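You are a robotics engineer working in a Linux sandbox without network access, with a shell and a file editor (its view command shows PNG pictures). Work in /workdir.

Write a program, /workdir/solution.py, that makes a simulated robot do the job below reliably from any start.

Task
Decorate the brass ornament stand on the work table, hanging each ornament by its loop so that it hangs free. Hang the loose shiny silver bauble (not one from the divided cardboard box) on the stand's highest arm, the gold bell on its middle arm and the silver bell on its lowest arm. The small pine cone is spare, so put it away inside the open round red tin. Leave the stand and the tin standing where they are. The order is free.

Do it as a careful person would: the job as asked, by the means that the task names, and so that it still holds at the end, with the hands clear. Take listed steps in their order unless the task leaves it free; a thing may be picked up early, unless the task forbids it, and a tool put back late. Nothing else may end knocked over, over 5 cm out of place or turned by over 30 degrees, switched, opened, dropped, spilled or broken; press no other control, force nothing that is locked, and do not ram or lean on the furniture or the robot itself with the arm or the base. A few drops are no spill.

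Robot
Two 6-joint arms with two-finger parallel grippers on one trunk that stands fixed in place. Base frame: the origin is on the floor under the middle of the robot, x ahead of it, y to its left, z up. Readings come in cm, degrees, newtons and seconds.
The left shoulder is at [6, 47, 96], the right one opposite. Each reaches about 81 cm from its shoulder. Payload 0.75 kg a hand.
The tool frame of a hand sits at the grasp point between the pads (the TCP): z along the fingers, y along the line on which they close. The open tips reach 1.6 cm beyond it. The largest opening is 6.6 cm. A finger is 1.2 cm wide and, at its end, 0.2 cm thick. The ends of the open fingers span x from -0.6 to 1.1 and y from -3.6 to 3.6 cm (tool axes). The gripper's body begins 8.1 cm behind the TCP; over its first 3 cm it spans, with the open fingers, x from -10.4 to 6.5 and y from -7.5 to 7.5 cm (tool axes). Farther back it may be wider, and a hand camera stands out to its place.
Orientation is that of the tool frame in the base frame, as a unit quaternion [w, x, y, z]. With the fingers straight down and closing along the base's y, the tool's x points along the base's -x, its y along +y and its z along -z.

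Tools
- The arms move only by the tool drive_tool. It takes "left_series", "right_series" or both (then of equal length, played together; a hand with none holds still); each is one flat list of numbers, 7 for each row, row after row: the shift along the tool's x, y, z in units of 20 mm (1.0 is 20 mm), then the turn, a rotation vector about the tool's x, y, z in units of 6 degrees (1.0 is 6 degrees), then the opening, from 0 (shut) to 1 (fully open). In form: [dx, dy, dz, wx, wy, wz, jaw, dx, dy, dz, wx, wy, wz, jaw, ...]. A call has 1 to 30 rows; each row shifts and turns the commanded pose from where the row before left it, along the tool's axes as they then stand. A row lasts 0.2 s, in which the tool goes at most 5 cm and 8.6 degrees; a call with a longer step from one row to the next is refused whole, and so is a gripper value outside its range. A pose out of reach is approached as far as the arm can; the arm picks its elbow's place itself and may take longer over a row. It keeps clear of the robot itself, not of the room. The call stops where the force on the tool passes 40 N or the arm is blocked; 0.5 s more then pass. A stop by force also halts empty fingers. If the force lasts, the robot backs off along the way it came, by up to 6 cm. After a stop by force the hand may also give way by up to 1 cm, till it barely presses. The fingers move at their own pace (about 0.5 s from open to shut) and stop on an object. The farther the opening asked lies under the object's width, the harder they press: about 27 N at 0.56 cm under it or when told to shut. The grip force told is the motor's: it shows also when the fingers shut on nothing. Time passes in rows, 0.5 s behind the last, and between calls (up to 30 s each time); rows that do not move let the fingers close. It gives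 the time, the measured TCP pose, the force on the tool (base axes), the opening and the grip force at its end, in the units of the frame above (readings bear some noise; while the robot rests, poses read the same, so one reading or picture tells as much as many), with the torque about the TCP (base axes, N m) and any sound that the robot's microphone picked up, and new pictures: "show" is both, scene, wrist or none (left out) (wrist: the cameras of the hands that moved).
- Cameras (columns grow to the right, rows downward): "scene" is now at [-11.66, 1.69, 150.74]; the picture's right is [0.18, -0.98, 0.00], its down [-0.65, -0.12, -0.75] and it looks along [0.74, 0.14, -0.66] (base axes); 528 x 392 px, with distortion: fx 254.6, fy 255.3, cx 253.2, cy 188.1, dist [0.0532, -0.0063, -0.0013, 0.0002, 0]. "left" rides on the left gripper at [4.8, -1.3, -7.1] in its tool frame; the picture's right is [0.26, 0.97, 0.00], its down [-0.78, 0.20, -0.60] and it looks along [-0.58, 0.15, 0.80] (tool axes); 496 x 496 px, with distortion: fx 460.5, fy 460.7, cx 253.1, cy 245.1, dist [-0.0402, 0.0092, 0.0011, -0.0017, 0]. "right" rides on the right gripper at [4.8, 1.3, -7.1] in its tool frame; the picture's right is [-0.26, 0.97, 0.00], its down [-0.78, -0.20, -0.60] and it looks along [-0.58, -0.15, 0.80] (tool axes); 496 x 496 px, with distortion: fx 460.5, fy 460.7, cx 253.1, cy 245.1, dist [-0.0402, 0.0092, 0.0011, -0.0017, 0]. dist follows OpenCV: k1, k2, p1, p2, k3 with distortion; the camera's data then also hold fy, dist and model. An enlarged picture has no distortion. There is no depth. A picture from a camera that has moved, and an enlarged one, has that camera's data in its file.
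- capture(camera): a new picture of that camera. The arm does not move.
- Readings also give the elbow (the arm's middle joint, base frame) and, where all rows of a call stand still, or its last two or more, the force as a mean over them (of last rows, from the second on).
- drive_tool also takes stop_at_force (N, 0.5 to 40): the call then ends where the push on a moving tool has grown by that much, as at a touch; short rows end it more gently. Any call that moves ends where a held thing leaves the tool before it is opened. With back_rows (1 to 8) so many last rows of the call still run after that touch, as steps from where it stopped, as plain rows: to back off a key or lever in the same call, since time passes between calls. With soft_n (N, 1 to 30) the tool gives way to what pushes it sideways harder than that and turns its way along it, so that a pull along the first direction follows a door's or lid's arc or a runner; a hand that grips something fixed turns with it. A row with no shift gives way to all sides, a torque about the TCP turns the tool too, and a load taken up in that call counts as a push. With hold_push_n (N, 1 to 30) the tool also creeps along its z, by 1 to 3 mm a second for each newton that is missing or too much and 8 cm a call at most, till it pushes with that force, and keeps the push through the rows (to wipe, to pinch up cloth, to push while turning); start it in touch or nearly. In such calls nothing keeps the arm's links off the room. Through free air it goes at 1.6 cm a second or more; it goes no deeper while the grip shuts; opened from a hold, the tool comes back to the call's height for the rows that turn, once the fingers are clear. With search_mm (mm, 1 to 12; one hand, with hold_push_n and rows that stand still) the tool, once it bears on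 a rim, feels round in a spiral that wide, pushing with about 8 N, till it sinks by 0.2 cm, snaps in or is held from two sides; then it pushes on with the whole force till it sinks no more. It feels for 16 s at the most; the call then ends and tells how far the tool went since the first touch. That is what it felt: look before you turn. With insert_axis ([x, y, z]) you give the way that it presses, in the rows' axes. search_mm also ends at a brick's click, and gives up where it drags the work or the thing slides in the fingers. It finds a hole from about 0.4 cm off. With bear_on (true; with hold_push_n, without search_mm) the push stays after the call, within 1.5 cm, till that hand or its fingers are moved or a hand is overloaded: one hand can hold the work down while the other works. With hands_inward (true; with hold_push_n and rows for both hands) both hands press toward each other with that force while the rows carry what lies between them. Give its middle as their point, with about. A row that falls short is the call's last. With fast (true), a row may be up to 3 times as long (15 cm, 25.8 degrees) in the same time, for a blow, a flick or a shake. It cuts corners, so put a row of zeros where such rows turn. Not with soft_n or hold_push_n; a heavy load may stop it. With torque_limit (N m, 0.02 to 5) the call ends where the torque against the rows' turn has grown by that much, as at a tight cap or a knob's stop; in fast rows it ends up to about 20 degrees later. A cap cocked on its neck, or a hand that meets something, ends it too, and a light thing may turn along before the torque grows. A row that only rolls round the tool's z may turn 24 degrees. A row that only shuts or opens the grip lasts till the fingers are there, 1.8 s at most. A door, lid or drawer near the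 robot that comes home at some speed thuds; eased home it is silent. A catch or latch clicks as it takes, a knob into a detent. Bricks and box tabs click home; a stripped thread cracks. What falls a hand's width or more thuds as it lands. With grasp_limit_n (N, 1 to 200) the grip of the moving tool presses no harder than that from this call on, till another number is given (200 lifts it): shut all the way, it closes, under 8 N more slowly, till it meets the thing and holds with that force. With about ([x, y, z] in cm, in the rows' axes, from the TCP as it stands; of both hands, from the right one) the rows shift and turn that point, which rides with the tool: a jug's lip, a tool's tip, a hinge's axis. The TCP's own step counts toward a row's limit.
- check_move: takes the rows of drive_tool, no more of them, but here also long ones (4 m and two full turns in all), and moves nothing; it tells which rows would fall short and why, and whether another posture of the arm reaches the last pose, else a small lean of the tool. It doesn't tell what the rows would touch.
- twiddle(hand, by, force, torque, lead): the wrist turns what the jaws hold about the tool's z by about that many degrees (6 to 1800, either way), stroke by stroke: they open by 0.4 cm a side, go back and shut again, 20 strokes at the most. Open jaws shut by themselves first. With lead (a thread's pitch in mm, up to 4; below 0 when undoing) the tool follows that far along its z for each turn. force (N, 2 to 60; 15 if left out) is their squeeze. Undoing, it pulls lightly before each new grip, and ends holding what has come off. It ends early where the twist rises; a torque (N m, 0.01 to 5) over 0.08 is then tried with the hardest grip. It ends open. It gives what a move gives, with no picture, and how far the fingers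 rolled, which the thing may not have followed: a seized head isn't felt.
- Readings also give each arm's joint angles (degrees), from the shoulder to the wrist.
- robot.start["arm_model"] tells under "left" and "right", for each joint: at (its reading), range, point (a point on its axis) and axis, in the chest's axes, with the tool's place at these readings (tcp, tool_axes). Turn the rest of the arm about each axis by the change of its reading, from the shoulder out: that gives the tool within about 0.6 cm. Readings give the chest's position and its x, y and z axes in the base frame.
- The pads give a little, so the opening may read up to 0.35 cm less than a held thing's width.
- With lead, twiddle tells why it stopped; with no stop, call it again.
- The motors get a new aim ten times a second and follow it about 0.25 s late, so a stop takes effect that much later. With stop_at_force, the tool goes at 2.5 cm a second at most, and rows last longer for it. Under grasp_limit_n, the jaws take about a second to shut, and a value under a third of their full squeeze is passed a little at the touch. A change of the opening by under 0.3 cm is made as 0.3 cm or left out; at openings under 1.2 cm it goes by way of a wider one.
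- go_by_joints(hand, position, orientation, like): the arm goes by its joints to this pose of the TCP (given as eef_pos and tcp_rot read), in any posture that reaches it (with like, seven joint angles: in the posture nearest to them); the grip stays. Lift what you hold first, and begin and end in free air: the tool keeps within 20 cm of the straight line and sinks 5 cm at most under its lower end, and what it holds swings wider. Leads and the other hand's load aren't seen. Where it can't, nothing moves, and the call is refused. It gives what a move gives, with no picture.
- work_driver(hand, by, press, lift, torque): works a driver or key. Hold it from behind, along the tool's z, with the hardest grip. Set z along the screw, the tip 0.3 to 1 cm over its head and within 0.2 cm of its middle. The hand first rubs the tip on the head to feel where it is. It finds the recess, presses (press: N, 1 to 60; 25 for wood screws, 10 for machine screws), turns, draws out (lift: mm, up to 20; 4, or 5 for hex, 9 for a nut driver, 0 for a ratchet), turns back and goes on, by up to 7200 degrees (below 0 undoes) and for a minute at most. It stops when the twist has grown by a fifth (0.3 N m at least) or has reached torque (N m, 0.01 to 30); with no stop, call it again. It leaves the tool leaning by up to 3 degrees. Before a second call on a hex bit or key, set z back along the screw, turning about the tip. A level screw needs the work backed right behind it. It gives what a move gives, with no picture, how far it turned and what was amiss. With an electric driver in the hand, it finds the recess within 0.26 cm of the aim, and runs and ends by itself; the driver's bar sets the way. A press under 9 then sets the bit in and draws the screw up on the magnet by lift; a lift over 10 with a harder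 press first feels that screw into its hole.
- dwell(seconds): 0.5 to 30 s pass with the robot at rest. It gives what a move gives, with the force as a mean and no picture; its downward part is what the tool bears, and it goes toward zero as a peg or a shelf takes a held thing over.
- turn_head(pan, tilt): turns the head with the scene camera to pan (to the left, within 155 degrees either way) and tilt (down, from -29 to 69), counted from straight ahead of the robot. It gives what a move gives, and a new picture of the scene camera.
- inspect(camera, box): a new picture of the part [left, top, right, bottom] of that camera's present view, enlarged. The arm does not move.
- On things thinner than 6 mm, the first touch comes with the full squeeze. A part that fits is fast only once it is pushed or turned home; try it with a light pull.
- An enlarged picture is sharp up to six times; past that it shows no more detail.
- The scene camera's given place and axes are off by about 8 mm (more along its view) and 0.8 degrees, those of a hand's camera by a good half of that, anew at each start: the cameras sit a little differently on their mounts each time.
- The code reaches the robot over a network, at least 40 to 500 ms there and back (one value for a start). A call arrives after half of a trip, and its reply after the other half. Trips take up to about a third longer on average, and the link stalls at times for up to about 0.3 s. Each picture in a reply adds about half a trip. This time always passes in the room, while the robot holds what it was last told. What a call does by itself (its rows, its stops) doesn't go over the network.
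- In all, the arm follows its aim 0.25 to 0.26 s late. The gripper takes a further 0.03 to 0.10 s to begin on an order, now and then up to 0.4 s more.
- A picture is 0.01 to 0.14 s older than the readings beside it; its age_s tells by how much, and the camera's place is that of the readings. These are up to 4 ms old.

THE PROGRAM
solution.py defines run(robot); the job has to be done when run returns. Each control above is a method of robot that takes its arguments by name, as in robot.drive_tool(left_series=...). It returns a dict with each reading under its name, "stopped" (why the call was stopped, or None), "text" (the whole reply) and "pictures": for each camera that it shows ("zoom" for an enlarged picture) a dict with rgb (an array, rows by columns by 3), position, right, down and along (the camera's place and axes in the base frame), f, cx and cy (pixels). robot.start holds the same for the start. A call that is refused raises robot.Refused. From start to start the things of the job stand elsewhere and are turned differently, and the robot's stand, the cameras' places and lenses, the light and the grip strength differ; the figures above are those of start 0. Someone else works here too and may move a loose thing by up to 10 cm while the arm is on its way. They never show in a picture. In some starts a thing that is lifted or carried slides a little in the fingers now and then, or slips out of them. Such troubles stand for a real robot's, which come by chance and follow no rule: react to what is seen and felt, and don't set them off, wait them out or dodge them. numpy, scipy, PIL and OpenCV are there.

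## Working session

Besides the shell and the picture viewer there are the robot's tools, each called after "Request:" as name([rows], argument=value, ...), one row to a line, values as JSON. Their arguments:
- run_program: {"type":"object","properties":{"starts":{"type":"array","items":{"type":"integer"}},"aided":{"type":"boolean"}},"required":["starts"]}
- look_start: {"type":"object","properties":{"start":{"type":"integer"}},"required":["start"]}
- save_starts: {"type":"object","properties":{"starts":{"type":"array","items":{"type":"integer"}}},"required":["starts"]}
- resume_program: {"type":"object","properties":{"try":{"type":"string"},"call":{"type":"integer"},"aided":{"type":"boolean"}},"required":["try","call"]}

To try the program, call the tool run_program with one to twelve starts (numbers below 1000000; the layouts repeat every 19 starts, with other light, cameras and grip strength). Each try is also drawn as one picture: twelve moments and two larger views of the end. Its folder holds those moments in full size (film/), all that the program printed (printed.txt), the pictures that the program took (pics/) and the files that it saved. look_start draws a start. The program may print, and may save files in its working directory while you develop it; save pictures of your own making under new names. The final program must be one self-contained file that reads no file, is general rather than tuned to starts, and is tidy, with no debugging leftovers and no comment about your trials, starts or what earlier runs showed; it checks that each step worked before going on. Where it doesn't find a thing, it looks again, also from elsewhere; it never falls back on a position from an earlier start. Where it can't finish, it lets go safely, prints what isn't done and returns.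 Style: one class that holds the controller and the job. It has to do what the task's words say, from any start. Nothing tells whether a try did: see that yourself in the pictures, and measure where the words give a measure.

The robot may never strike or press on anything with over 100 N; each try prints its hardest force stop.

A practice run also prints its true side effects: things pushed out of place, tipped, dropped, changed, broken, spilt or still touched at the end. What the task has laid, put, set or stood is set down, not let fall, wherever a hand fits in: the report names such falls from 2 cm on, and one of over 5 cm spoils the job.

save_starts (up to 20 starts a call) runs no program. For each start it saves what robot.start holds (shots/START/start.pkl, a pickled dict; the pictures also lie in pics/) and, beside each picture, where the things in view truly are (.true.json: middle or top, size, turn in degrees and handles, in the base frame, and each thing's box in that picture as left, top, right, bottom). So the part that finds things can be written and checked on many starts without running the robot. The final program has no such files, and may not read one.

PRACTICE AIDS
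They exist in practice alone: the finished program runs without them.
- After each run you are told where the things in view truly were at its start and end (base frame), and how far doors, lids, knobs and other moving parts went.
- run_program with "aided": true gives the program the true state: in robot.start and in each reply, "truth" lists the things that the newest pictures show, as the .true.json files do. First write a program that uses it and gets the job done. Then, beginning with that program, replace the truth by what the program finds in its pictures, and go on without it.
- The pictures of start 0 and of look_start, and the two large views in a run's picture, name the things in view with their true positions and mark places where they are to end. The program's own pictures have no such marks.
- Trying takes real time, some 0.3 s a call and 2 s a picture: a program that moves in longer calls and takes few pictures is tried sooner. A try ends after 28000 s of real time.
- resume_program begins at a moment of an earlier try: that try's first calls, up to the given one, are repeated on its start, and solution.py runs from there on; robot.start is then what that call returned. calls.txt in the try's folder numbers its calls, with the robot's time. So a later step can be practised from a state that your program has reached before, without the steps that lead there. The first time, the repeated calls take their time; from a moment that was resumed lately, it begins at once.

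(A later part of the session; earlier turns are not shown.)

```bash
cd /workdir; sed -n 1,330p src/p7_job.py
```

```text
    # ------------------------------------------------------------ planning

    def feasible(self, hand, stages, costs, opening, spheres, least=0.3, margin=2.5, limit=np.inf):
        """Of the options, each with a tool pose in every stage, gives the indices, joints and costs of those that
        the arm reaches without touching anything and that cost less than the limit."""
        kept, joints = np.arange(len(costs)), np.zeros((len(costs), 0, 6))
        for tools in stages:
            joints = np.concatenate([joints, self.joints_for(hand, tools[kept])[:, None]], 1)
            total = costs[kept] + strain(joints).max(1)
            good = (total < limit) & (np.ptp(joints, axis=1).max(1) < 45 * DEGREE)
            kept, joints, costs_so_far = kept[good], joints[good], total[good]
        room, total = np.full(len(kept), margin), costs_so_far
        for stage in np.roll(range(len(stages)), 2):
            room = np.minimum(room, self.room(hand, joints[:, stage], opening, spheres))
            total = costs_so_far + 8 * (1 - room / margin) ** 2
            good = (room > least) & (total < limit)
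            kept, joints, room, costs_so_far, total = (each[good] for each in (kept, joints, room, costs_so_far, total))
        return kept, joints, total

    def gaps(self, thing, poses):
        """How far a thing's body is from the stand and the other things in each of the poses."""
        spheres, body = self.clutter(thing), thing.shape.solid
        centres = body[:, :3] @ poses[:, :3, :3].swapaxes(1, 2) + poses[:, None, :3, 3]
        return (norm(centres[:, :, None] - spheres[:, :3], axis=-1) - body[:, 3:] - spheres[:, 3]).min((1, 2))

    def goals(self, thing):
        """The poses in which a thing may be let go, their costs, and the shifts from them to the stages on the way."""
        if not thing.arm:
            return self.tin_goals()
        arm = self.stand() @ ARMS[thing.arm]
        yaw, side, lean, sway = grid(range(-40, 41, 10), (-90, 90), range(-30, 31, 10),
                                     (-60, -45, -32, -20, -10, 0, 10, 20, 32, 45, 60))
        poses = (arm @ frame([HANG_AT, 0, RELEASE_HEIGHT], np.outer(sway * DEGREE, X)) @ about(Y, lean * DEGREE)
                 @ about(Z, (side + yaw) * DEGREE) @ frame(-thing.shape.loop * Z))
        costs = (yaw / 22) ** 2 + (lean / 14) ** 2 + (sway / 16) ** 2
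        rise = (THREAD_HEIGHT - RELEASE_HEIGHT) * Z
        good = (np.hypot(yaw, lean) < 46) & (self.gaps(thing, poses) > 0) & (self.gaps(thing, frame(rise) @ poses) > 0)
        return Data(poses=poses[good], costs=costs[good], opening=FULL_OPENING, final=True,
                    shifts=[rise + (ENTRY_AT - HANG_AT) * arm[:3, 0], rise, 0 * Z])

    def tin_goals(self):
        if self.tin.pose is None:
            raise RuntimeError('the tin is not found')
        x, y, yaw = grid(np.linspace(-1.2, 1.2, 5), np.linspace(-1.2, 1.2, 5), range(0, 360, 20))
        level = frame(np.column_stack([x, y, 1.1 + 0 * x]), np.outer(yaw * DEGREE, Z))
        heading, tilt, roll = grid(range(0, 360, 30), (22, 45), range(0, 360, 30)) * DEGREE
        leaning = about(Z, heading) @ frame([-1, 0, 3.4]) @ about(Y, tilt) @ about(Z, roll) @ frame(-2.2 * Z)
        return Data(poses=frame(place_of(self.tin.pose)) @ np.vstack([level, leaning]), opening=5.4, final=True,
                    costs=np.r_[(x ** 2 + y ** 2) / 4, 6 + 8 * tilt], shifts=[8 * Z, 6 * Z, 0 * Z])

    def resting_goals(self, thing):
        """Poses in which a thing can be set down: in its first way or as it rests now, and on the table for sure,
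        that is between spots that bore something. Lying, its loop should point at the robot."""
        shape, here = thing.shape, self.spot_under(thing.shape, thing.pose)
        known = np.array([here, place_of(self.stand())] + self.homes)
        spots = self.ground(np.unique((known[:, None] + known).reshape(-1, 3) / 2, axis=0))
        turns = about(Z, np.arange(0, 360, 24) * DEGREE)
        rests = np.vstack([turns @ shape.rests[0][0], turns @ grounded(shape, thing.pose)])
        poses = frame(0.3 * Z) @ np.vstack([resting_at(shape, rests, spot) for spot in spots])
        gaps = self.gaps(thing, poses)
        costs = (norm(place_of(poses) - here, axis=1) / 8 + np.maximum(4 - gaps, 0)
                 + (poses[:, 2, 2] < 0.9) * (0 if shape.ball else 8 + 2 * poses[:, 0, 2]))
        good = gaps > min(1.5, gaps.max() - 0.1)
        return Data(poses=poses[good], costs=costs[good], opening=shape.grasps[1].opening, final=False,
                    shifts=[LIFT * Z, 0 * Z])

    def delivery(self, hand, thing, grasps, costs, starts, goals, best=None, least=0.3):
        """The cheapest pairing of a grasp with a goal, with the tool poses and joints of its stages, if it beats the
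        best so far. `starts` are the postures from which the grasps set out."""
        costs, spheres = np.add.outer(costs, goals.costs).ravel(), self.obstacles(hand, thing)
        for pairs in np.array_split(np.argsort(costs), len(costs) // 3000 + 1)[:40]:
            limit = best.cost if best else np.inf
            if not len(pairs) or costs[pairs[0]] + 1 > limit:
                break
            grasp, goal = divmod(pairs, len(goals.poses))
            tools = goals.poses[goal] @ grasps[grasp]
            stages = [frame(shift) @ tools for shift in goals.shifts] + [tools @ frame(-APPROACH * Z)]
            swing = np.abs(self.joints_for(hand, stages[0]) - starts[grasp]).max(1)
            kept, joints, totals = self.feasible(hand, stages, costs[pairs] + 0.6 * swing, goals.opening, spheres,
                                                 least, limit=limit)
            if len(kept):
                pick = np.argmin(totals)
                best = Data(hand=hand, grasp=grasps[grasp[kept[pick]]], goal=goals.poses[goal[kept[pick]]], goals=goals,
                            cost=totals[pick], tools=[stage[kept[pick]] for stage in stages], joints=joints[pick])
        return best

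    def transfer(self, thing, pose, goals, hands):
        """The best way to take a thing from a pose to one of the goals, or None."""
        best, loop = None, carried(pose, solid_loop(thing.shape) - [0, 0, 0, 0.5])
        for kind, hand in product(thing.shape.grasps, hands):
            tools = pose @ kind.poses
            stages = [tools @ frame(-APPROACH * Z), tools, frame(LIFT * Z) @ tools]
            spheres, limit = np.vstack([self.obstacles(hand, thing), loop]), best.cost if best else np.inf
            kept, joints, costs = self.feasible(hand, stages, kind.costs, kind.opening, spheres, limit=limit)
            order = np.argsort(costs)[:300]
            way = self.delivery(hand, thing, kind.poses[kept[order]], costs[order], joints[order, -1], goals, best)
            best = best if way is best else altered(way, opening=kind.opening)
        return best

    def plan(self, thing, hands):
        """A way to the thing's goal, or else a way to set it down for a better grasp, or None."""
        goals, on_table = self.goals(thing), frame(self.table() * Z) @ grounded(thing.shape, thing.pose)
        pose = on_table if on_table[2, 3] > thing.pose[2, 3] else thing.pose
        direct = self.transfer(thing, pose, goals, hands)
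        if direct and direct.cost < DIRECT_COST:
            return direct
        stops, first = self.resting_goals(thing), None
        for _ in range(6):
            step = self.transfer(thing, pose, stops, hands)
            if not step:
                break
            first, onward = first or step, self.transfer(thing, frame(-0.3 * Z) @ step.goal, goals, OTHER)
            if onward and (not direct or onward.cost < direct.cost - 6):
                return step
            turns = norm(spin_of(stops.poses @ inv(step.goal)), axis=1)
            apart = norm(place_of(stops.poses - step.goal), axis=1) / 6 + turns
            stops = altered(stops, costs=stops.costs + 8 * np.exp(-apart ** 2))
        return direct or first

    def redelivery(self, hand, thing, goals, near):
        """The stages to one of the goals with the thing as it now lies in the hand, little turned from a pose."""
        turns = norm(spin_of(goals.poses @ inv(near)), axis=1) / (20 * DEGREE)
        goals = altered(goals, costs=goals.costs + np.minimum(turns ** 2, 2 * turns))
        for least in 0.3, -0.1:
            plan = self.delivery(hand, thing, inv(thing.grip)[None], [0], self.joints(hand)[None], goals, least=least)
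            if plan:
                return plan
        raise RuntimeError('its place is out of reach with this grip')

    # ------------------------------------------------------------ picking up and letting go

    def accept(self, thing, found):
        """Takes a close look's fit as a resting thing's pose, and tells how far that is from the last one."""
        if found.share < 0.42 or found.seen < 0.3:
            raise RuntimeError(f'the {thing.name} is not where it was')
        before, thing.pose = thing.pose, found.pose
        return difference(thing.pose, before, thing.shape.middle)[:3]

    def go_and_see(self, hand, thing, near):
        """Looks at a resting thing from a posture near the given one, and from elsewhere until it shows well."""
        shape, eyes, fits, screens = thing.shape, [], [], cubes(self.clutter(thing) + [0, 0, 0, 0.2])
        for _ in range(3):
            options = self.viewpoints(hand, apply(thing.pose, shape.middle), (19, 24, 30), range(30, 81, 10), 2.5)
            marks = apply(thing.pose, np.vstack([shape.solid, solid_loop(shape)[::3]])[:, :3])
            costs = (blindness(options.eyes, shape, thing.pose, eyes) + 2 * norm(options.joints - near, axis=1)
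                     + 12 * hidden(options.eyes[:, None], marks[None], screens).mean(1))
            eyes.append(self.visit(hand, options, costs))
            view, spot = self.screened(self.look(hand), thing), self.spot_under(shape, thing.pose)
            fits.append(locate_resting(view, shape, spot, 3, shape.density, thing.pose))
            found = max(fits, key=lambda each: each.score)
            self.accept(thing, found)
            if found.wire_share > 0.55 or not thing.arm and found.share > 0.55:
                return

    def approach(self, thing, plan):
        return self.joints_for(plan.hand, thing.pose @ plan.grasp @ frame(-APPROACH * Z))

    def check_hold(self, hand, thing):
        if not thing.shape.widths[0] < self.opening(hand) < thing.shape.widths[1]:
            raise RuntimeError('it is not in the fingers')

    def pick_up(self, hand, thing, plan):
        """Closes in on a thing until two looks agree on where it lies, takes it and lifts it."""
        shape, tool = thing.shape, thing.pose @ plan.grasp
        if plan.opening < FULL_OPENING:
            self.set_jaw(hand, plan.opening)
        for look in range(4):
            view = self.screened(self.look(hand), thing)
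            found = locate([view], shape, thing.pose[None], 1.5, shape.density, spread([3, 3, 0.25], 2))
            moved = self.accept(thing, found)
            tool = frame(moved) @ tool
            if look == 3 or norm(moved) > 1.5:
                raise RuntimeError(f'the {thing.name} has moved')
            if look and norm(moved) < 0.5:
                break
            self.glide(hand, tool @ frame(-NEAR * Z))
            self.settle(hand, tool @ frame(-NEAR * Z), 0.2)
        self.glide(hand, tool)
        self.settle(hand, tool, 0.25)
        self.set_jaw(hand, 0)
        grip = inv(self.tool(hand)) @ thing.pose
        thing.grip = frame(-apply(grip, place_of(plan.grasp))[1] * Y) @ grip
        self.held[hand], thing.taken, thing.pose = thing, Data(tool=tool, grip=thing.grip, opening=plan.opening), None
        self.check_hold(hand, thing)
        self.glide(hand, frame(LIFT * Z) @ tool, 1.5)
        self.check_hold(hand, thing)

    def let_go(self, hand, thing, opening, retreat=True):
        tool = self.tool(hand)
        self.set_jaw(hand, opening)
        self.held[hand], thing.pose = None, tool @ thing.grip
        if retreat:
            self.glide(hand, tool @ frame(-APPROACH * Z))

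    def set_down(self, hand, thing, above, tool, opening):
        """Lowers a thing from above its goal and lets it go."""
        self.settle(hand, above, 0.3)
        self.glide(hand, tool)
        self.settle(hand, tool, 0.25)
        self.let_go(hand, thing, max(opening, self.opening(hand) + 1.3))

    def put_back(self, hand, thing):
        """Draws a thing's loop off the arm, if it is on it, and sets the thing down the way it was taken."""
        if thing.placed:
            self.move_loop(hand, thing, ENTRY_AT, THREAD_HEIGHT)
            thing.placed = False
        above = frame(LIFT * Z) @ thing.taken.tool
        self.travel(hand, self.joints_for(hand, above))
        thing.grip = thing.taken.grip
        self.set_down(hand, thing, above, frame(0.4 * Z) @ thing.taken.tool, thing.taken.opening)

    def let_down(self, hand, thing):
        """Lowers a thing straight down as far as there is room, and lets it go."""
        path = self.joints_for(hand, frame(np.outer(np.arange(0, 50, 0.5), -Z)) @ self.tool(hand))
        room = self.room(hand, path, self.opening(hand), self.obstacles(hand), self.load(hand))
        free = (room >= min(room[0], 0)) & np.isfinite(strain(path))
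        self.attempt(f'{hand} hand', self.follow, hand, path[:np.argmin(free)], FINE_PACE)
        self.let_go(hand, thing, FULL_OPENING)

    # ------------------------------------------------------------ hanging and stowing

    def watch(self, hand, thing, plan, shun=()):
        """Takes the free hand to where its camera sees the loop and the arm of the stand past the working hand."""
        target = apply(self.stand() @ ARMS[thing.arm], np.array([8, 0, -2]))
        postures = self.true_joints(plan.hand, plan.joints)
        options = self.viewpoints(hand, target, (27, 32, 38), range(0, 71, 10), 2.5,
                                  [arm_balls(plan.hand, joints) for joints in postures[::3]])
        rods = unit(apply(self.stand(), STAND.wires[0][::3]) - options.eyes[:, None])
        costs = (4 * (np.einsum('ijk,ik->ij', rods, unit(target - options.eyes)) < np.cos(26 * DEGREE)).mean(1)
                 + blindness(options.eyes, thing.shape, plan.goal, shun)
                 + 0.3 * norm(options.joints - self.joints(hand), axis=1))
        for tool, joints in zip(plan.tools[:2], postures):
            marks = apply(tool @ inv(plan.grasp), solid_of(thing.shape)[:, :3])
            screens = joined(arm_boxes(plan.hand, joints, 4), self.screens(thing))
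            costs += 8 * hidden(options.eyes[:, None], marks[None], screens).mean(1)
        return self.visit(hand, options, costs)

    def view_of_stand(self, hand):
        """A hand's view, corrected by the stand in it; or None, after a look from the head whether that has moved."""
        view = self.look(hand)
        if self.learn_from_stand(view):
            return view
        self.track_stand(self.zoom(WORKPLACE, 100, 2))
        return None

    def measure_grip(self, hand, thing):
        """Measures how the thing lies in the hand, from the free hand and the head; tells whether the loop was seen."""
        self.check_hold(hand, thing)
        views = [self.view_of_stand(OTHER[hand])]
        if not views[0]:
            return False
        tool, shape = self.tool(hand), thing.shape
        expected, head = tool @ thing.grip, self.screened(self.calibrated(altered(self.scene), 'scene'), thing)
        if in_sight(head, apply(expected, shape.wires[0])).mean() > 0.4:
            views.append(self.zoom(apply(expected, shape.loop * Z), 28))
        views, deviations = [self.screened(view, thing) for view in views], spread(1.2, 25 if shape.ball else 12)
        swing, roll = grid(range(-60, 61, 15), (-25, 0, 25)) * DEGREE
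        for guesses, leeway in (expected[None], 1), (tool @ about(Y, swing) @ about(Z, roll) @ thing.grip, 2):
            found = locate(views, shape, guesses, 2.5, shape.density, leeway * deviations, expected)
            if found.share > 0.45 and found.wire_share > (0.48 if shape.ball else 0.38):
                thing.grip = inv(tool) @ found.pose
                return True
        return False

    def line_up(self, hand, thing, plan, eyes):
        """Brings the loop before the tip of the arm until a look shows it in line with the rod."""
        for _ in range(9):
            seen = self.measure_grip(hand, thing)
            pose = self.tool(hand) @ thing.grip
            plan = self.redelivery(hand, thing, self.goals(thing), pose)
            error = difference(plan.tools[0] @ thing.grip, pose, thing.shape.loop * Z)
            if seen and norm(error[:3]) < 0.8 and norm(error[3:]) < 10 * DEGREE:
                return plan
            if not seen and len(eyes) > 3:
                raise RuntimeError('the loop cannot be seen')
            if not seen:
                eyes.append(self.watch(OTHER[hand], thing, plan, eyes))
            self.travel(hand, plan.joints[0])
            self.settle(hand, plan.tools[0], 0.3)
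        raise RuntimeError('the loop does not stay in line with the arm')

    def move_loop(self, hand, thing, along, height, pace=FINE_PACE):
        """Shifts the middle of the loop to a place along the thing's arm and above it."""
        tool = self.tool(hand)
        aim = apply(self.stand() @ ARMS[thing.arm], along * X + height * Z)
        self.glide(hand, frame(aim - apply(tool @ thing.grip, thing.shape.loop * Z)) @ tool, pace)

    def hang(self, hand, thing, plan, eye):
        eyes = [eye]
        if not self.view_of_stand(OTHER[hand]):
            plan = self.redelivery(hand, thing, self.goals(thing), plan.goal)
        self.travel(hand, plan.joints[0])
        for _ in range(3):
            plan = self.line_up(hand, thing, plan, eyes)
            entry, threaded = plan.tools[:2]
            self.settle(hand, entry, 0.25)
            thing.placed = True
            self.glide(hand, threaded)
            seen = self.measure_grip(hand, thing)
            if not seen:
                eyes.append(self.watch(OTHER[hand], thing, plan, eyes))
                seen = self.measure_grip(hand, thing)
            along, off = self.crossing(thing, self.tool(hand) @ thing.grip)
            if seen and 4 < along < ROD_LENGTH - 0.5 and off < LOOP_RADIUS:
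                self.move_loop(hand, thing, HANG_AT, RELEASE_HEIGHT, 0.5)
                return self.let_go(hand, thing, FULL_OPENING)
            self.glide(hand, entry)
            thing.placed = False
        raise RuntimeError('the loop does not go onto the arm')

    def stow(self, hand, thing, plan):
        """Sets the thing down in the tin, once two looks from above it agree on where the tin stands."""
        self.travel(hand, plan.joints[0])
        for look in range(6):
            before, deviations = self.tin.pose, resting_deviations(self.tin.pose)
            views = [self.zoom(apply(before, TIN.middle), 44), self.look(hand)]
            found = locate(views[:1], TIN, before[None], 11, TIN.density, deviations)
            moved = self.accept(self.tin, locate(views, TIN, found.pose[None], 0.5, TIN.density, deviations))
            plan = self.redelivery(hand, thing, self.goals(thing), plan.goal)
            self.check_hold(hand, thing)
            if look and norm(moved) < 0.5:
                self.set_down(hand, thing, *plan.tools[1:3], plan.goals.opening)
                thing.placed = True
                return
            self.travel(hand, plan.joints[1])
        raise RuntimeError('the tin does not stand still')

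    def handle(self, thing):
        """Takes a thing to its goal, or sets it down where it can be grasped better."""
        plan = self.plan(thing, OTHER)
```

```bash
cd /workdir; sed -n 329,420p src/p7_job.py; cat src/p1_base.py src/p2_shapes.py
```

```text
        """Takes a thing to its goal, or sets it down where it can be grasped better."""
        plan = self.plan(thing, OTHER)
        if not plan:
            hand = min(OTHER, key=lambda each: norm(shoulder(each) - place_of(thing.pose)))
            self.go_and_see(hand, thing, PARKED)
            self.park(hand)
            plan = self.plan(thing, OTHER)
        if plan:
            self.go_and_see(plan.hand, thing, self.approach(thing, plan))
            plan = self.plan(thing, [plan.hand])
        if not plan:
            raise RuntimeError('no grasp leads to its place')
        hand, final = plan.hand, plan.goals.final
        self.travel(hand, self.approach(thing, plan))
        eye = self.watch(OTHER[hand], thing, plan) if final and thing.arm else None
        self.pick_up(hand, thing, plan)
        plan = self.redelivery(hand, thing, plan.goals, plan.goal)
        if not final:
            self.travel(hand, plan.joints[0])
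            self.set_down(hand, thing, *plan.tools[:2], plan.goals.opening)
        elif thing.arm:
            self.hang(hand, thing, plan, eye)
        else:
            self.stow(hand, thing, plan)

    # ------------------------------------------------------------ the whole job

    def clear_hand(self, hand, put_down):
        """Puts down what a hand still holds, opens it and parks its arm."""
        thing = self.held[hand]
        if thing:
            self.set_jaw(hand, 0)
        if thing and self.opening(hand) > 1:
            put_down(hand, thing)
        elif thing:
            self.let_go(hand, thing, FULL_OPENING, thing.placed)
            thing.pose = thing.pose if thing.placed else None
        self.park(hand)
        if self.jaw[hand] < FULL_OPENING:
            self.set_jaw(hand, FULL_OPENING)

    def attempt(self, name, step, *arguments):
        """Takes a step, and tells whether it worked."""
        try:
            step(*arguments)
        except (RuntimeError, ValueError, cv2.error) as trouble:
            print(f'{name}: {trouble}')
            return False
        return True

    def clear_away(self):
        """Clears both hands; each gets several tries, since the other one may be in its way."""
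        for put_down in [self.put_back] * 3 + [self.let_down] * 2:
            if all([self.attempt(f'{hand} hand', self.clear_hand, hand, put_down) for hand in OTHER]):
                return
        raise RuntimeError('the hands cannot be cleared')

    def work(self):
        for hand in OTHER:
            self.jump(hand, PARKED)
        self.examine(self.find_stand(), self.things, last=True)
        self.homes = [self.spot_under(thing.shape, thing.pose) for thing in self.things if thing.pose is not None]
        for hand in OTHER:
            if not self.attempt('calibration', self.calibrate, hand):
                self.clear_away()
                self.calibrate(hand)
        for _ in range(4 * MOST_TRIES):
            waiting = [thing for thing in self.ornaments if not thing.done and thing.tries < MOST_TRIES]
            checked = waiting or [thing for thing in self.ornaments if thing.done]
            if not self.attempt('survey', self.survey, [self.tin] + checked):
                self.clear_away()
            ready = [thing for thing in checked if not thing.placed and thing.pose is not None]
            if ready:
                thing = min(ready, key=lambda each: each.tries // 3)
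                thing.tries += 1
                self.attempt(thing.name, self.handle, thing)
                self.clear_away()
            elif not waiting and all(thing.done or thing.tries >= MOST_TRIES for thing in checked):
                return


def run(robot):
    job = Decorator(robot)
    job.attempt('stopped', job.work)
    for thing in job.ornaments:
        if not thing.done:
            print(f'Not done: the {thing.name} is not seen', f'on the {thing.arm} arm.' if thing.arm else 'in the tin.')
"""Hangs three ornaments on the brass stand and puts the spare pine cone into the tin.

Things are found by fitting their outlines to pictures. Pictures of the stand and of the fingers also
calibrate the arms and cameras. One hand carries, while the other hand's camera watches the loop.
Lengths are in cm, angles in radians, and poses are 4 x 4 frames in the robot's base frame.
"""
from itertools import product
from types import SimpleNamespace as Data

import cv2
import numpy as np
from numpy.linalg import inv, norm
from scipy.spatial.transform import Rotation

X, Y, Z = np.eye(3)
DEGREE = np.pi / 180


def altered(data, **changes):
    return Data(**{**vars(data), **changes})


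# ---------------------------------------------------------------- frames

def unit(vector):
    return vector / norm(vector, axis=-1, keepdims=True)


def frame(place=(0, 0, 0), spin=(0, 0, 0)):
    """Frames from places and rotation vectors."""
    place, spin = np.broadcast_arrays(np.asarray(place, float), np.asarray(spin, float))
    pose = np.zeros(place.shape[:-1] + (4, 4))
    pose[..., :3, :3] = Rotation.from_rotvec(np.array(spin).reshape(-1, 3)).as_matrix().reshape(place.shape + (3,))
    pose[..., :3, 3], pose[..., 3, 3] = place, 1
    return pose


def from_axes(place, *axes):
    pose = frame(place)
    pose[..., :3, :3] = np.stack(axes, -1)
    return pose


def about(axis, angle):
    return frame(spin=np.multiply.outer(angle, axis))


def around(pivot, spin):
    return frame(pivot, spin) @ frame(-pivot)


def place_of(pose):
    return pose[..., :3, 3]


def spin_of(pose):
    return Rotation.from_matrix(pose[..., :3, :3]).as_rotvec()


def apply(pose, points):
    return points @ np.swapaxes(pose[..., :3, :3], -1, -2) + place_of(pose)


def difference(pose, other, anchor):
    """The shift of an anchor point and the turn that lead from the other pose to this one."""
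    return np.r_[apply(pose, anchor) - apply(other, anchor), spin_of(pose @ inv(other))]


def spread(shift, turn):
    """Six deviations from those of a shift (cm) and a turn (degrees)."""
    return np.r_[np.broadcast_to(shift, 3), np.broadcast_to(turn, 3) * DEGREE]


def grid(*ranges):
    return np.array(list(product(*ranges)), float).T


def circle(count):
    angle = np.arange(count) * 2 * np.pi / count
    return np.column_stack([np.cos(angle), np.sin(angle), 0 * angle])


def balls(centres, radius):
    centres = np.reshape(centres, (-1, 3))
    return np.column_stack([centres, np.broadcast_to(radius, len(centres))])


def carried(pose, spheres):
    return balls(apply(pose, spheres[:, :3]), spheres[:, 3])


# ---------------------------------------------------------------- the things

TABLE_HEIGHT = 76.0
LOOP_RADIUS, WIRE_RADIUS = 1.88, 0.08
ROD_RADIUS, ROD_LENGTH, ROD_TIP = 0.25, 10.0, np.array([10.8, 0, 0.8])
ARMS = {'highest': frame(33 * Z), 'middle': frame(26 * Z, -65 * DEGREE * Z), 'lowest': frame(20 * Z, 65 * DEGREE * Z)}
RING = circle(48)[:, [0, 2, 1]]
LEANS = np.vstack([frame(spin=tilt * circle(1 + int(105 * np.sin(tilt)))) for tilt in np.arange(0, np.pi, 0.06)])


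def make_shape(profile, middle, size, solid=None, creases=(), rods=(), loop=None, ball=None, pitch=0.25, **more):
    """A turned body (radius and height pairs, from the foot up) with straight rods, a wire loop or a ball.

    All of it lies within `size` of the height `middle` on its axis; `solid` holds spheres that stand for it."""
    points, tangents, radii = [np.zeros((0, 3))], [np.zeros((0, 3))], [np.zeros(0)]
    for start, end, radius, gap in rods:
        count = max(2, round(norm(end - start) / gap))
        points.append(start + np.outer((np.arange(count) + 0.5) / count, end - start))
        tangents.append(np.tile(unit(end - start), (count, 1)))
        radii.append(np.full(count, radius))
    if loop:
        points.append(loop * Z + LOOP_RADIUS * RING)
        tangents.append(np.cross(RING, Y))
        radii.append(np.full(len(RING), WIRE_RADIUS))
    return Data(profile=np.array(profile, float), middle=middle * Z, size=size, solid=solid, creases=creases, loop=loop,
                ball=ball, pitch=pitch, leans=LEANS if ball else frame()[None],
                wires=(np.vstack(points), np.vstack(tangents), np.concatenate(radii)), **more)


def make_stand():
    rods = [(3.3 * Z, 35.9 * Z, 0.55, 1.0)]
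    solid = [balls(np.linspace(3 * Z, 38 * Z, 24), 0.9), balls(6.5 * circle(18) + 0.2 * Z, 1.1),
             balls(3.6 * circle(7) - 0.5 * Z, 2.3)]
    for arm in ARMS.values():
        root, bend, tip = apply(arm, np.array([0.9 * X, ROD_LENGTH * X, ROD_TIP]))
        rods += [(root, bend, ROD_RADIUS, 0.5), (bend, tip, ROD_RADIUS, 0.3)]
        solid.append(balls([*np.linspace(root, bend, 8), tip], 0.45))
    profile = [(0, 0), (7.5, 0), (7.5, 0.8), (1.6, 1.8), (0.55, 3), (0, 3.01), (0, 36.09), (0.55, 36.1), (1, 37.1),
               (0, 38.5)]
    boxes = Data(frames=np.array([frame(19 * Z)] + [arm @ frame(5.4 * X) for arm in ARMS.values()]),
                 halves=np.array([19 * Z] + [5.4 * X] * 3), radii=np.array([0.5, 0.15, 0.15, 0.15]))
    return make_shape(profile, 20, 22, np.vstack(solid), (2,), rods, pitch=0.5, density=11, boxes=boxes,
                      rests=[about(Z, np.arange(0, 360, 6) * DEGREE)])


def make_fingers(opening):
    """The edges of both fingertips that a hand's camera sees, in the tool frame."""
    inner, outer = np.array([-0.17, opening / 2, 1.6]), np.array([0.82, opening / 2, 1.6])
    ridge = outer + 0.16 * Y
    edges = [(inner, outer, 0.06), (inner, inner + [-1.21, 0.33, -3.5], 0.15), (ridge, ridge + [0.41, 0.85, -2], 0.08)]
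    return make_shape([(0, 0), (0, 0.01)], 1.0, 4.5,
                      rods=[(a * side, b * side, 0, gap) for a, b, gap in edges for side in ([1, 1, 1], [1, -1, 1])])


def upright(count):
    return about(Z, np.arange(count) * np.pi / count)


def tilted(height, tilt, rolls):
    roll, heading = grid(rolls, np.arange(0, 360, 22.5)) * DEGREE
    return frame(height * Z) @ about(Z, heading) @ about(X, tilt * DEGREE) @ about(Z, roll)


def grasps(height, depth, opening, pitches, rolls, best_pitch, cost=0):
    """Tool poses in a thing's own frame, with costs, that hold it at a height on its axis, `depth` behind the TCP."""
    bearing, pitch, roll = grid(range(0, 360, 12), pitches, rolls)
    poses = (frame(height * Z) @ about(Z, bearing * DEGREE) @ about(Y, (90 + pitch) * DEGREE)
             @ about(Z, roll * DEGREE) @ frame([-0.25, 0, depth]))
    return Data(poses=poses, costs=cost + ((pitch - best_pitch) / 45) ** 2, opening=opening)


STAND = make_stand()
BELL = make_shape([(0, 0), (2.8, 0), (2.06, 1.44), (1.82, 2.6), (1.59, 3.97), (1.09, 5.05), (0, 5.5)], 4.0, 5.5,
                  balls([0.6 * Z, 3.5 * Z], [2.8, 2.0]), (5,), loop=7.24, density=18, widths=(2.4, 5.2),
                  rests=[upright(8), tilted(2.72, 102, (0, 45, 90, 135)), tilted(0.5, 11, (0, 60, 120))],
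                  grasps=[grasps(3.15, 0.4, 6.6, range(-50, 66, 8), (0, 180), 25),
                          grasps(3.15, -0.7, 5.2, range(-62, 71, 6), (0, 180), 25, 4),
                          grasps(3.15, -0.7, 5.8, range(-62, 71, 6), (-25, -13, 13, 25, 155, 167, 193, 205), 25, 12)])
BAUBLE = make_shape([(0, 2.9), (0.57, 2.9), (0.57, 3.72), (0, 3.72)], 0, 7.0, balls(0 * Z, 3.0), (2,), loop=5.6,
                    ball=3.0, density=18, widths=(4.8, 6.3),
                    rests=[tilted(3.0, 113, (0,)), tilted(3.0, 103, (45, 90, 135))],
                    grasps=[grasps(0, 0.4, 6.6, range(-60, 61, 10), range(0, 360, 15), 0),
                            grasps(0, -0.7, 6.6, range(-75, 66, 10), range(0, 360, 10), 0, 5)])
CONE = make_shape([(0, 0), (1, 0), (2, 1), (2.25, 2.2), (2, 3.7), (1.2, 5.2), (0.5, 6.2), (0, 6.2)], 4.0, 6.0,
                  balls([2.2 * Z, 4.4 * Z], [2.5, 1.8]), loop=8.0, density=6, widths=(2.4, 5.6),
                  rests=[upright(8), tilted(2.7, 100, (0, 60, 120))],
                  grasps=[grasps(3.7, -0.6, 6.6, range(-60, 81, 10), (0, 180), 40),
                          grasps(3.0, -0.8, 6.0, range(-60, 81, 7), np.r_[-30:31:15, 150:211:15], 40, 6)])
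TIN = make_shape([(0, 0), (5.05, 0), (5.05, 5.45), (0, 5.45)], 2.75, 6.0,
                 balls([5.1 * circle(40) + height * Z for height in (2.8, 5.3)], 0.15), (2,), pitch=0.4, density=12,
                 rests=[upright(1)])

# A thing's name, shape and arm, and the least and most that it is brighter, warmer and greener than the table.
THINGS = [('tin', TIN, None, [-3, 0.1, -2], [-0.4, 2, -0.22]),
          ('gold bell', BELL, 'middle', [-1.3, 0.2, -0.03], [0.3, 1.2, 0.4]),
          ('silver bauble', BAUBLE, 'highest', [-0.8, -0.6, -0.15], [0.6, 0.12, 0.12]),
          ('silver bell', BELL, 'lowest', [-0.68, -0.5, -0.1], [0.5, 0.2, 0.1]),
          ('pine cone', CONE, None, [-1.8, -0.3, -0.16], [-0.62, 0.2, 0.08])]


def solid_loop(shape):
    return balls(shape.loop * Z + LOOP_RADIUS * RING[::4], 0.3) if shape.loop else np.zeros((0, 4))


def solid_of(shape):
    return np.vstack([shape.solid, solid_loop(shape)])
```

```bash
cd /workdir; cat src/p5_job.py
```

```text
# ---------------------------------------------------------------- the job

OFFSETS = {'left': slice(0, 6), 'right': slice(6, 12)}
MOUNTS = {'left': slice(12, 18), 'right': slice(18, 24), 'scene': slice(24, 30)}
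STAND_POSE, WOBBLE = slice(30, 34), slice(34, 40)
WORKPLACE, NUDGE = np.array([55.0, 0, 84]), np.array([0.15, 0.15, 0, DEGREE])
HANG_AT, ENTRY_AT, HANG_DEPTH = 7.3, 13.5, LOOP_RADIUS - WIRE_RADIUS - ROD_RADIUS
THREAD_HEIGHT, RELEASE_HEIGHT = 0.4, 0.5 - HANG_DEPTH
APPROACH, NEAR, LIFT, GRIP_FORCE = 6.5, 4.5, 7.0, 14
TRAVEL_PACE, CARRY_PACE, FINE_PACE = 4.0, 3.0, 0.8
MOST_TRIES, DIRECT_COST = 9, 20


class Decorator:
    """The controller and the job. A step that fails raises RuntimeError, and the thing is tried afresh."""

    def __init__(self, robot):
        self.robot, self.reading = robot, dict(robot.start)
        self.command, self.held = dict.fromkeys(OTHER), dict.fromkeys(OTHER)
        self.jaw, self.in_step = dict.fromkeys(OTHER, FULL_OPENING), dict.fromkeys(OTHER, False)
        self.rising = {hand: np.zeros(6, int) for hand in OTHER}
        self.extra_lag = {hand: np.zeros((2, 6)) for hand in OTHER}
        self.mount = {hand: inv(self.read_tool(hand)) @ make_view(robot.start['pictures'][hand]).pose for hand in OTHER}
        self.scene = make_view(robot.start['pictures']['scene'])
        joint_deviations = np.radians([1.2, 1.2, 1.5, 3, 3, 3])
        self.covariance = np.diag(np.r_[joint_deviations, joint_deviations, spread(0.45, 0.5), spread(0.45, 0.5),
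                                        spread(1.0, 0.8), 0, 0, 1.0, 0, np.zeros(6)] ** 2)
        self.state = np.zeros(40)
        self.state[STAND_POSE] = 0, 0, TABLE_HEIGHT, 0
        self.stand_found, self.homes = False, []
        self.tin, *self.ornaments = self.things = [
            Data(name=name, shape=shape, arm=arm, tints=tints, pose=None, placed=False, done=False, tries=0)
            for name, shape, arm, *tints in THINGS]

    # ------------------------------------------------------------ readings and the calibrated model

    def call(self, control, **arguments):
        try:
            reply = getattr(self.robot, control)(**arguments)
        except self.robot.Refused as refusal:
            raise RuntimeError(f'{control} was refused: {refusal}') from refusal
        self.reading.update(reply)
        return reply

    def read_tool(self, hand):
        quaternion = np.roll(self.reading[f'{hand}_tcp_rot'], -1)
        return frame(self.reading[f'{hand}_eef_pos'], Rotation.from_quat(quaternion).as_rotvec())

    def joints(self, hand):
        return solve(hand, self.read_tool(hand))

    def opening(self, hand):
        return self.reading[f'{hand}_gripper_width']

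    def true_joints(self, hand, joints=None):
        return (self.joints(hand) if joints is None else joints) + self.state[OFFSETS[hand]]

    def tool(self, hand, joints=None):
        return links(hand, self.true_joints(hand, joints))[2]

    def joints_for(self, hand, tool):
        return solve(hand, tool) - self.state[OFFSETS[hand]]

    def stand(self, state=None):
        x, y, z, yaw = (self.state if state is None else state)[STAND_POSE]
        return frame([x, y, z], yaw * Z)

    def table(self):
        return place_of(self.stand())[2]

    def ground(self, places):
        """The spots below places, on the table or on the foot of the stand."""
        foot = np.interp(norm(places[..., :2] - place_of(self.stand())[:2], axis=-1), (1.6, 6, 9), (1.8, 1, 0))
        return places * [1, 1, 0] + np.multiply.outer(self.table() + foot, Z)

    def spot_under(self, shape, pose):
        return self.ground(apply(pose, shape.middle))

    def clutter(self, without=None):
        """Spheres for the stand and for the things that are known to rest or hang somewhere."""
        things = [thing for thing in self.things if thing.pose is not None and thing is not without]
        return np.vstack([carried(self.stand(), STAND.solid)]
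                         + [carried(thing.pose, solid_of(thing.shape)) for thing in things])

    def obstacles(self, hand, without=None):
        return np.vstack([TRUNK, arm_balls(OTHER[hand], self.true_joints(OTHER[hand])), self.clutter(without)])

    def load(self, hand):
        """Spheres in the tool frame for what a hand holds."""
        thing = self.held[hand]
        return carried(thing.grip, solid_of(thing.shape)) if thing else ()

    def room(self, hand, joints, opening, spheres, load=()):
        """The clearance of an arm in each posture."""
        flat = self.true_joints(hand, joints).reshape(-1, 6)
        return np.concatenate([clearance(arm_boxes(hand, part, opening, load), spheres, self.table())
                               for part in np.array_split(flat, len(flat) // 200 + 1)]).reshape(joints.shape[:-1])

    # ------------------------------------------------------------ moving

    def jump(self, hand, joints):
        """Goes to a posture by an absolute order, after which the commanded pose is known exactly."""
        tool = links(hand, joints)[2]
        self.command[hand] = None
        reply = self.call('go_by_joints', hand=hand, position=place_of(tool).tolist(),
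                          orientation=np.roll(Rotation.from_matrix(tool[:3, :3]).as_quat(), 1).tolist(),
                          like=np.insert(np.degrees(joints), 2, 0).tolist())
        if reply['stopped']:
            raise RuntimeError(f"the {hand} arm stopped: {reply['stopped']}")
        self.command[hand], self.in_step[hand] = joints, True

    def legs(self, hand, path):
        """The lengths of a path's legs in cm, turns counted as the rows' limits weigh them."""
        tools = links(hand, path)[2]
        steps = inv(tools[..., :-1, :, :]) @ tools[..., 1:, :, :]
        turns = np.arccos(np.clip(np.trace(steps, axis1=-2, axis2=-1) / 2 - 1, -1, 1))
        return np.max([norm(place_of(steps), axis=-1), 32 * turns, 25 * np.abs(np.diff(path, axis=-2)).max(-1)], 0)

    def drive(self, hand, commands, **options):
        """Sends commanded postures as rows, with more between those far apart; gives the reason of a stop, if any."""
        path = np.vstack([self.joints(hand) if self.command[hand] is None else self.command[hand], commands])
        counts = (self.legs(hand, path) / 4.4).astype(int) + 1
        path = np.vstack([path[0]] + [np.linspace(a, b, count + 1)[1:] for a, b, count in zip(path, path[1:], counts)])
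        tools = links(hand, path)[2]
        steps = inv(tools[:-1]) @ tools[1:]
        rows = np.column_stack([place_of(steps) / 2, spin_of(steps) / (6 * DEGREE),
                                np.full(len(steps), self.jaw[hand] / FULL_OPENING)])
        for first in range(0, len(rows), 30):
            part = rows[first:first + 30]
            stop = self.call('drive_tool', **{f'{hand}_series': part.ravel().tolist()}, **options)['stopped']
            self.command[hand] = None if stop else path[first + len(part)]
            if stop:
                self.in_step[hand] = False
                return stop
        return None

    def follow(self, hand, path, pace, patience=3):
        """Eases along a path of postures. The command leads each joint by its lag, which is learnt from the result.

        Friction alone can stop a call by force, so the way is taken up again where the hand is clear of everything."""
        path = np.vstack([self.joints(hand), path])
        legs = self.legs(hand, path)
        time = np.linspace(0, 1, int(1.4 * legs.sum() / pace) + 3)
        aims = resampled(path, legs, time ** 2 * (3 - 2 * time))
        commands = []
        for index, aim in enumerate(aims):
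            trend = aims[min(index + 2, len(aims) - 1)] - aims[max(index - 1, 0)]
            self.rising[hand] = np.where(np.abs(trend) > 0.05 * DEGREE, trend > 0, self.rising[hand])
            commands.append(aim - np.choose(self.rising[hand], lag(hand, aim) + self.extra_lag[hand]))
        stop = self.drive(hand, commands + commands[-1:])
        if not stop:
            self.extra_lag[hand][self.rising[hand], range(6)] += 0.6 * (self.joints(hand) - aims[-1])
            self.extra_lag[hand] = np.clip(self.extra_lag[hand], -2.5 * DEGREE, 2.5 * DEGREE)
            return
        room = self.room(hand, self.joints(hand), self.opening(hand), self.obstacles(hand))
        if 'force' not in stop or not patience or room < 0.5:
            raise RuntimeError(f'the {hand} arm stopped: {stop}')
        self.follow(hand, aims[np.argmin(norm(aims - self.joints(hand), axis=1)):], 0.7 * pace, patience - 1)

    def settle(self, hand, tool, tolerance):
        for _ in range(3):
            if norm(place_of(self.tool(hand)) - place_of(tool)) < tolerance:
                return
            self.follow(hand, self.joints_for(hand, tool), FINE_PACE)

    def glide(self, hand, tool, pace=FINE_PACE):
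        """Moves the tool along a straight line."""
        start = self.tool(hand)
        steps = np.outer(np.linspace(0, 1, 13)[1:], difference(tool, start, 0 * Z))
        path = self.joints_for(hand, frame(place_of(start) + steps[:, :3], steps[:, 3:]) @ frame(spin=spin_of(start)))
        if np.any((path < LOWEST - 6 * DEGREE) | (path > HIGHEST + 4 * DEGREE)):
            raise RuntimeError(f'the {hand} arm cannot reach that far')
        self.follow(hand, path, pace)

    def travel(self, hand, goal, margin=3.5):
        """Moves to a posture along a curve that is bent at random until it keeps clear of everything.

        A load goes as straight as it can, so that it stays above the table."""
        start, spheres, thing = self.joints(hand), self.obstacles(hand), self.held[hand]
        time = np.linspace(0, 1, 44)[:, None]
        direct = straight_way(hand, start, goal, time) if thing else start + time * (goal - start)
        line = place_of(links(hand, direct)[2])
        limits = np.min([EASY, start, goal], 0), np.max([HIGHEST, start, goal], 0)
        weights = np.hstack([3 * time * (1 - time) ** 2, 3 * time ** 2 * (1 - time)])
        random, best = np.random.default_rng(0), Data(bends=np.zeros((2, 6)), cost=np.inf)
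        for turn, (scatter, count) in enumerate([(0, 1)] + [(0.5, 30), (0.25, 30), (0.12, 30)] * 5):
            bends = best.bends + scatter * random.normal(size=(count, 2, 6))
            paths = np.clip(direct + weights @ bends, *limits)
            room = self.room(hand, paths, self.opening(hand), spheres, self.load(hand))
            run = np.insert(np.cumsum(self.legs(hand, paths), 1), 0, 0, 1)
            need = np.minimum(np.minimum(room[:, :1] + 0.2 * run, room[:, -1:] + 0.2 * (run[:, -1:] - run)), margin)
            lack = ((need - room) / np.maximum(need, 1)).max(1)
            astray = norm(place_of(links(hand, paths)[2]) - line, axis=-1).mean(1) if thing else 0
            costs = 10 * np.maximum(lack - 0.1, 0) + run[:, -1] / 40 + astray / 8
            pick = np.argmin(costs)
            if costs[pick] < best.cost:
                best = Data(bends=bends[pick], cost=costs[pick], path=paths[pick], lack=lack[pick])
            if best.lack < 0.15 and turn % 3 == 0:
                break
        if best.lack > 0.5:
            raise RuntimeError(f'the {hand} arm has no free way')
        self.follow(hand, best.path[1:], CARRY_PACE if thing else TRAVEL_PACE)

    def park(self, hand):
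        if np.abs(self.joints(hand) - PARKED).max() > 5 * DEGREE:
            self.travel(hand, PARKED)
        if not self.in_step[hand]:
            self.jump(hand, PARKED)

    def set_jaw(self, hand, opening):
        self.jaw[hand] = min(opening, FULL_OPENING)
        resting = self.joints(hand) if self.command[hand] is None else self.command[hand]
        stop = self.drive(hand, [resting] * 6, grasp_limit_n=GRIP_FORCE)
        if stop:
            raise RuntimeError(f'the {hand} hand stopped: {stop}')

    # ------------------------------------------------------------ looking and calibrating

    def camera_pose(self, view, state):
        pose = view.mount @ frame(*np.split(state[MOUNTS[view.camera]], 2)) @ frame(*np.split(state[WOBBLE], 2))
        if view.camera == 'scene':
            return pose
        return links(view.camera, view.joints + state[OFFSETS[view.camera]])[2] @ pose

    def calibrated(self, view, camera):
        view.camera, view.mount = camera, self.mount.get(camera, view.pose)
        view.joints = self.joints(camera) if camera in OTHER else None
        view.pose = self.camera_pose(view, self.state)
        view.boxes = joined(*(arm_boxes(hand, self.true_joints(hand), self.opening(hand)) for hand in OTHER))
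        return view

    def look(self, hand):
        return self.calibrated(make_view(self.call('capture', camera=hand)['pictures'][hand]), hand)

    def zoom(self, middle, width, tiles=1):
        """An enlarged view from the head, `width` cm wide at a place, put together of tiles by tiles pictures."""
        size = np.array(self.scene.rgb.shape[1::-1])
        scale = np.clip(size[0] * tiles * norm(middle - place_of(self.scene.pose)) / (width * self.scene.f), tiles, 6)
        corner = np.clip(project(self.scene, middle) - size * tiles / scale / 2, 0, size * (1 - tiles / scale))
        whole = Data(rgb=np.zeros((size[1] * tiles, size[0] * tiles, 3), np.uint8), pose=self.scene.pose,
                     f=self.scene.f * scale, centre=(self.scene.centre - corner) * scale)
        for place in grid(range(tiles), range(tiles)).T:
            box = np.r_[corner + place * size / scale - 2, corner + (place + 1) * size / scale + 2]
            box = np.clip(box, 0, np.tile(size, 2)).round().astype(int).tolist()
            tile = make_view(self.call('inspect', camera='scene', box=box)['pictures']['zoom'])
            ratio = whole.f / tile.f
            warp = np.column_stack([ratio * np.eye(2), whole.centre - ratio * tile.centre])
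            cv2.warpAffine(tile.rgb, warp, whole.rgb.shape[1::-1], whole.rgb, cv2.INTER_CUBIC, cv2.BORDER_TRANSPARENT)
        return self.calibrated(whole, 'scene')

    def learn(self, view, found, model, wobble):
        """Corrects the calibration and the view by a fitted pose that model(state) should give (an iterated Kalman
        update). `wobble` is the error that this view has on its own. An unlikely fit is turned down."""
        def residual(state):
            expected = view.pose @ inv(self.camera_pose(view, state)) @ model(state)
            return difference(expected, found.pose, found.shape.middle)

        covariance, state = self.covariance.copy(), self.state
        covariance[WOBBLE, WOBBLE] = np.diag(wobble ** 2)
        noise = 2 * found.covariance + np.diag(spread(0.05, [0.15, 0.15, 0.5]) ** 2)
        for _ in range(3):
            error = residual(state)
            slopes = np.column_stack([residual(state + 1e-5 * step) - error for step in np.eye(len(state))]) / 1e-5
            error = error + slopes @ (self.state - state)
            weight = inv(slopes @ covariance @ slopes.T + noise)
            gain = covariance @ slopes.T @ weight
            state = self.state - gain @ error
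        if error @ weight @ error > 45:
            return False
        view.pose = self.camera_pose(view, state)
        self.state, self.covariance = state, covariance - gain @ slopes @ covariance
        self.state[WOBBLE] = self.covariance[WOBBLE] = self.covariance[:, WOBBLE] = 0
        if view.camera in OTHER:
            self.covariance[OFFSETS[view.camera], OFFSETS[view.camera]] += np.eye(6) * (0.05 * DEGREE) ** 2
        return True

    def learn_from_fingers(self, hand, view):
        tool, bare = self.tool(hand), altered(view, boxes=None)
        guesses = frame(np.outer(np.arange(-1.5, 1.6, 0.25), view.pose[:3, 2])) @ tool
        found = locate([bare], make_fingers(self.opening(hand)), guesses, 1.6, 30, spread(0.8, 1.5), tool)
        return found.share > 0.65 and self.learn(
            bare, found, lambda state: links(hand, view.joints + state[OFFSETS[hand]])[2], spread(0.03, 0.1))

    def learn_from_stand(self, view, roughly=False):
        """Finds the stand in a view, which may be several degrees off while an arm is known but roughly."""
        stand, along = self.stand(), view.pose[:3, 2]
        roll, depth = grid(range(-10, 11, 2), (-1.5, 0, 1.5)) if roughly else grid((-1, 0, 1), (0,))
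        guesses = frame(np.outer(depth, along)) @ around(place_of(view.pose), np.outer(roll * DEGREE, along)) @ stand
        reach, deviations = (8, spread(4, 6)) if roughly else (1.5, spread(1.5, 4))
        found = locate([view], STAND, guesses, reach, STAND.density, deviations, stand)
        wobble = spread(0.15, 0.25) if view.camera in OTHER else spread(0.1, 0.1)
        return found.share > 0.5 and found.seen > 0.15 and self.learn(view, found, self.stand, wobble)

    def viewpoints(self, hand, target, distances, slopes, margin, avoid=()):
        """Postures from which a hand's camera faces a target: their joints, eyes and costs."""
        distance, bearing, slope, roll = grid(distances, range(0, 360, 10), slopes, (-50, -25, 0, 25, 50))
        cameras = (frame(target) @ about(Z, bearing * DEGREE) @ about(Y, (90 + slope) * DEGREE)
                   @ about(Z, (90 + roll) * DEGREE) @ frame(np.outer(-distance, Z)))
        mount = self.mount[hand] @ frame(*np.split(self.state[MOUNTS[hand]], 2))
        kept, joints, costs = self.feasible(hand, [cameras @ inv(mount)], distance / 10, FULL_OPENING,
                                            np.vstack([self.obstacles(hand), *avoid]), margin, 2.0 * margin)
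        if not len(kept):
            raise RuntimeError(f'the {hand} hand has no place to look from')
        return Data(joints=joints[:, 0], eyes=place_of(cameras[kept]), costs=costs)

    def visit(self, hand, options, more_costs, margin=3.5):
        """Goes to the cheapest of the viewpoints, and gives its eye."""
        pick = np.argmin(options.costs + more_costs)
        self.travel(hand, options.joints[pick], margin)
        return options.eyes[pick]

    def calibrate(self, hand):
        """Looks at the stand from unlike postures until three views have been of use."""
        visited, useful = [], 0
        for _ in range(8):
            options = self.viewpoints(hand, apply(self.stand(), 19 * Z), (38, 44), range(0, 71, 10), 5)
            costs = sum(5 * np.exp(-((options.joints - joints) ** 2).sum(1) / 1.5) for joints in visited)
            self.visit(hand, options, costs + 0.3 * norm(options.joints - self.joints(hand), axis=1), margin=8)
            visited.append(self.joints(hand))
            view = self.look(hand)
            self.learn_from_fingers(hand, view)
            if self.learn_from_stand(self.calibrated(view, hand), roughly=True):
                useful += 1
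            else:
                self.track_stand(self.zoom(WORKPLACE, 100, 2))
            if useful == 3:
                return self.park(hand)
        raise RuntimeError(f'the {hand} hand does not see the stand')
```

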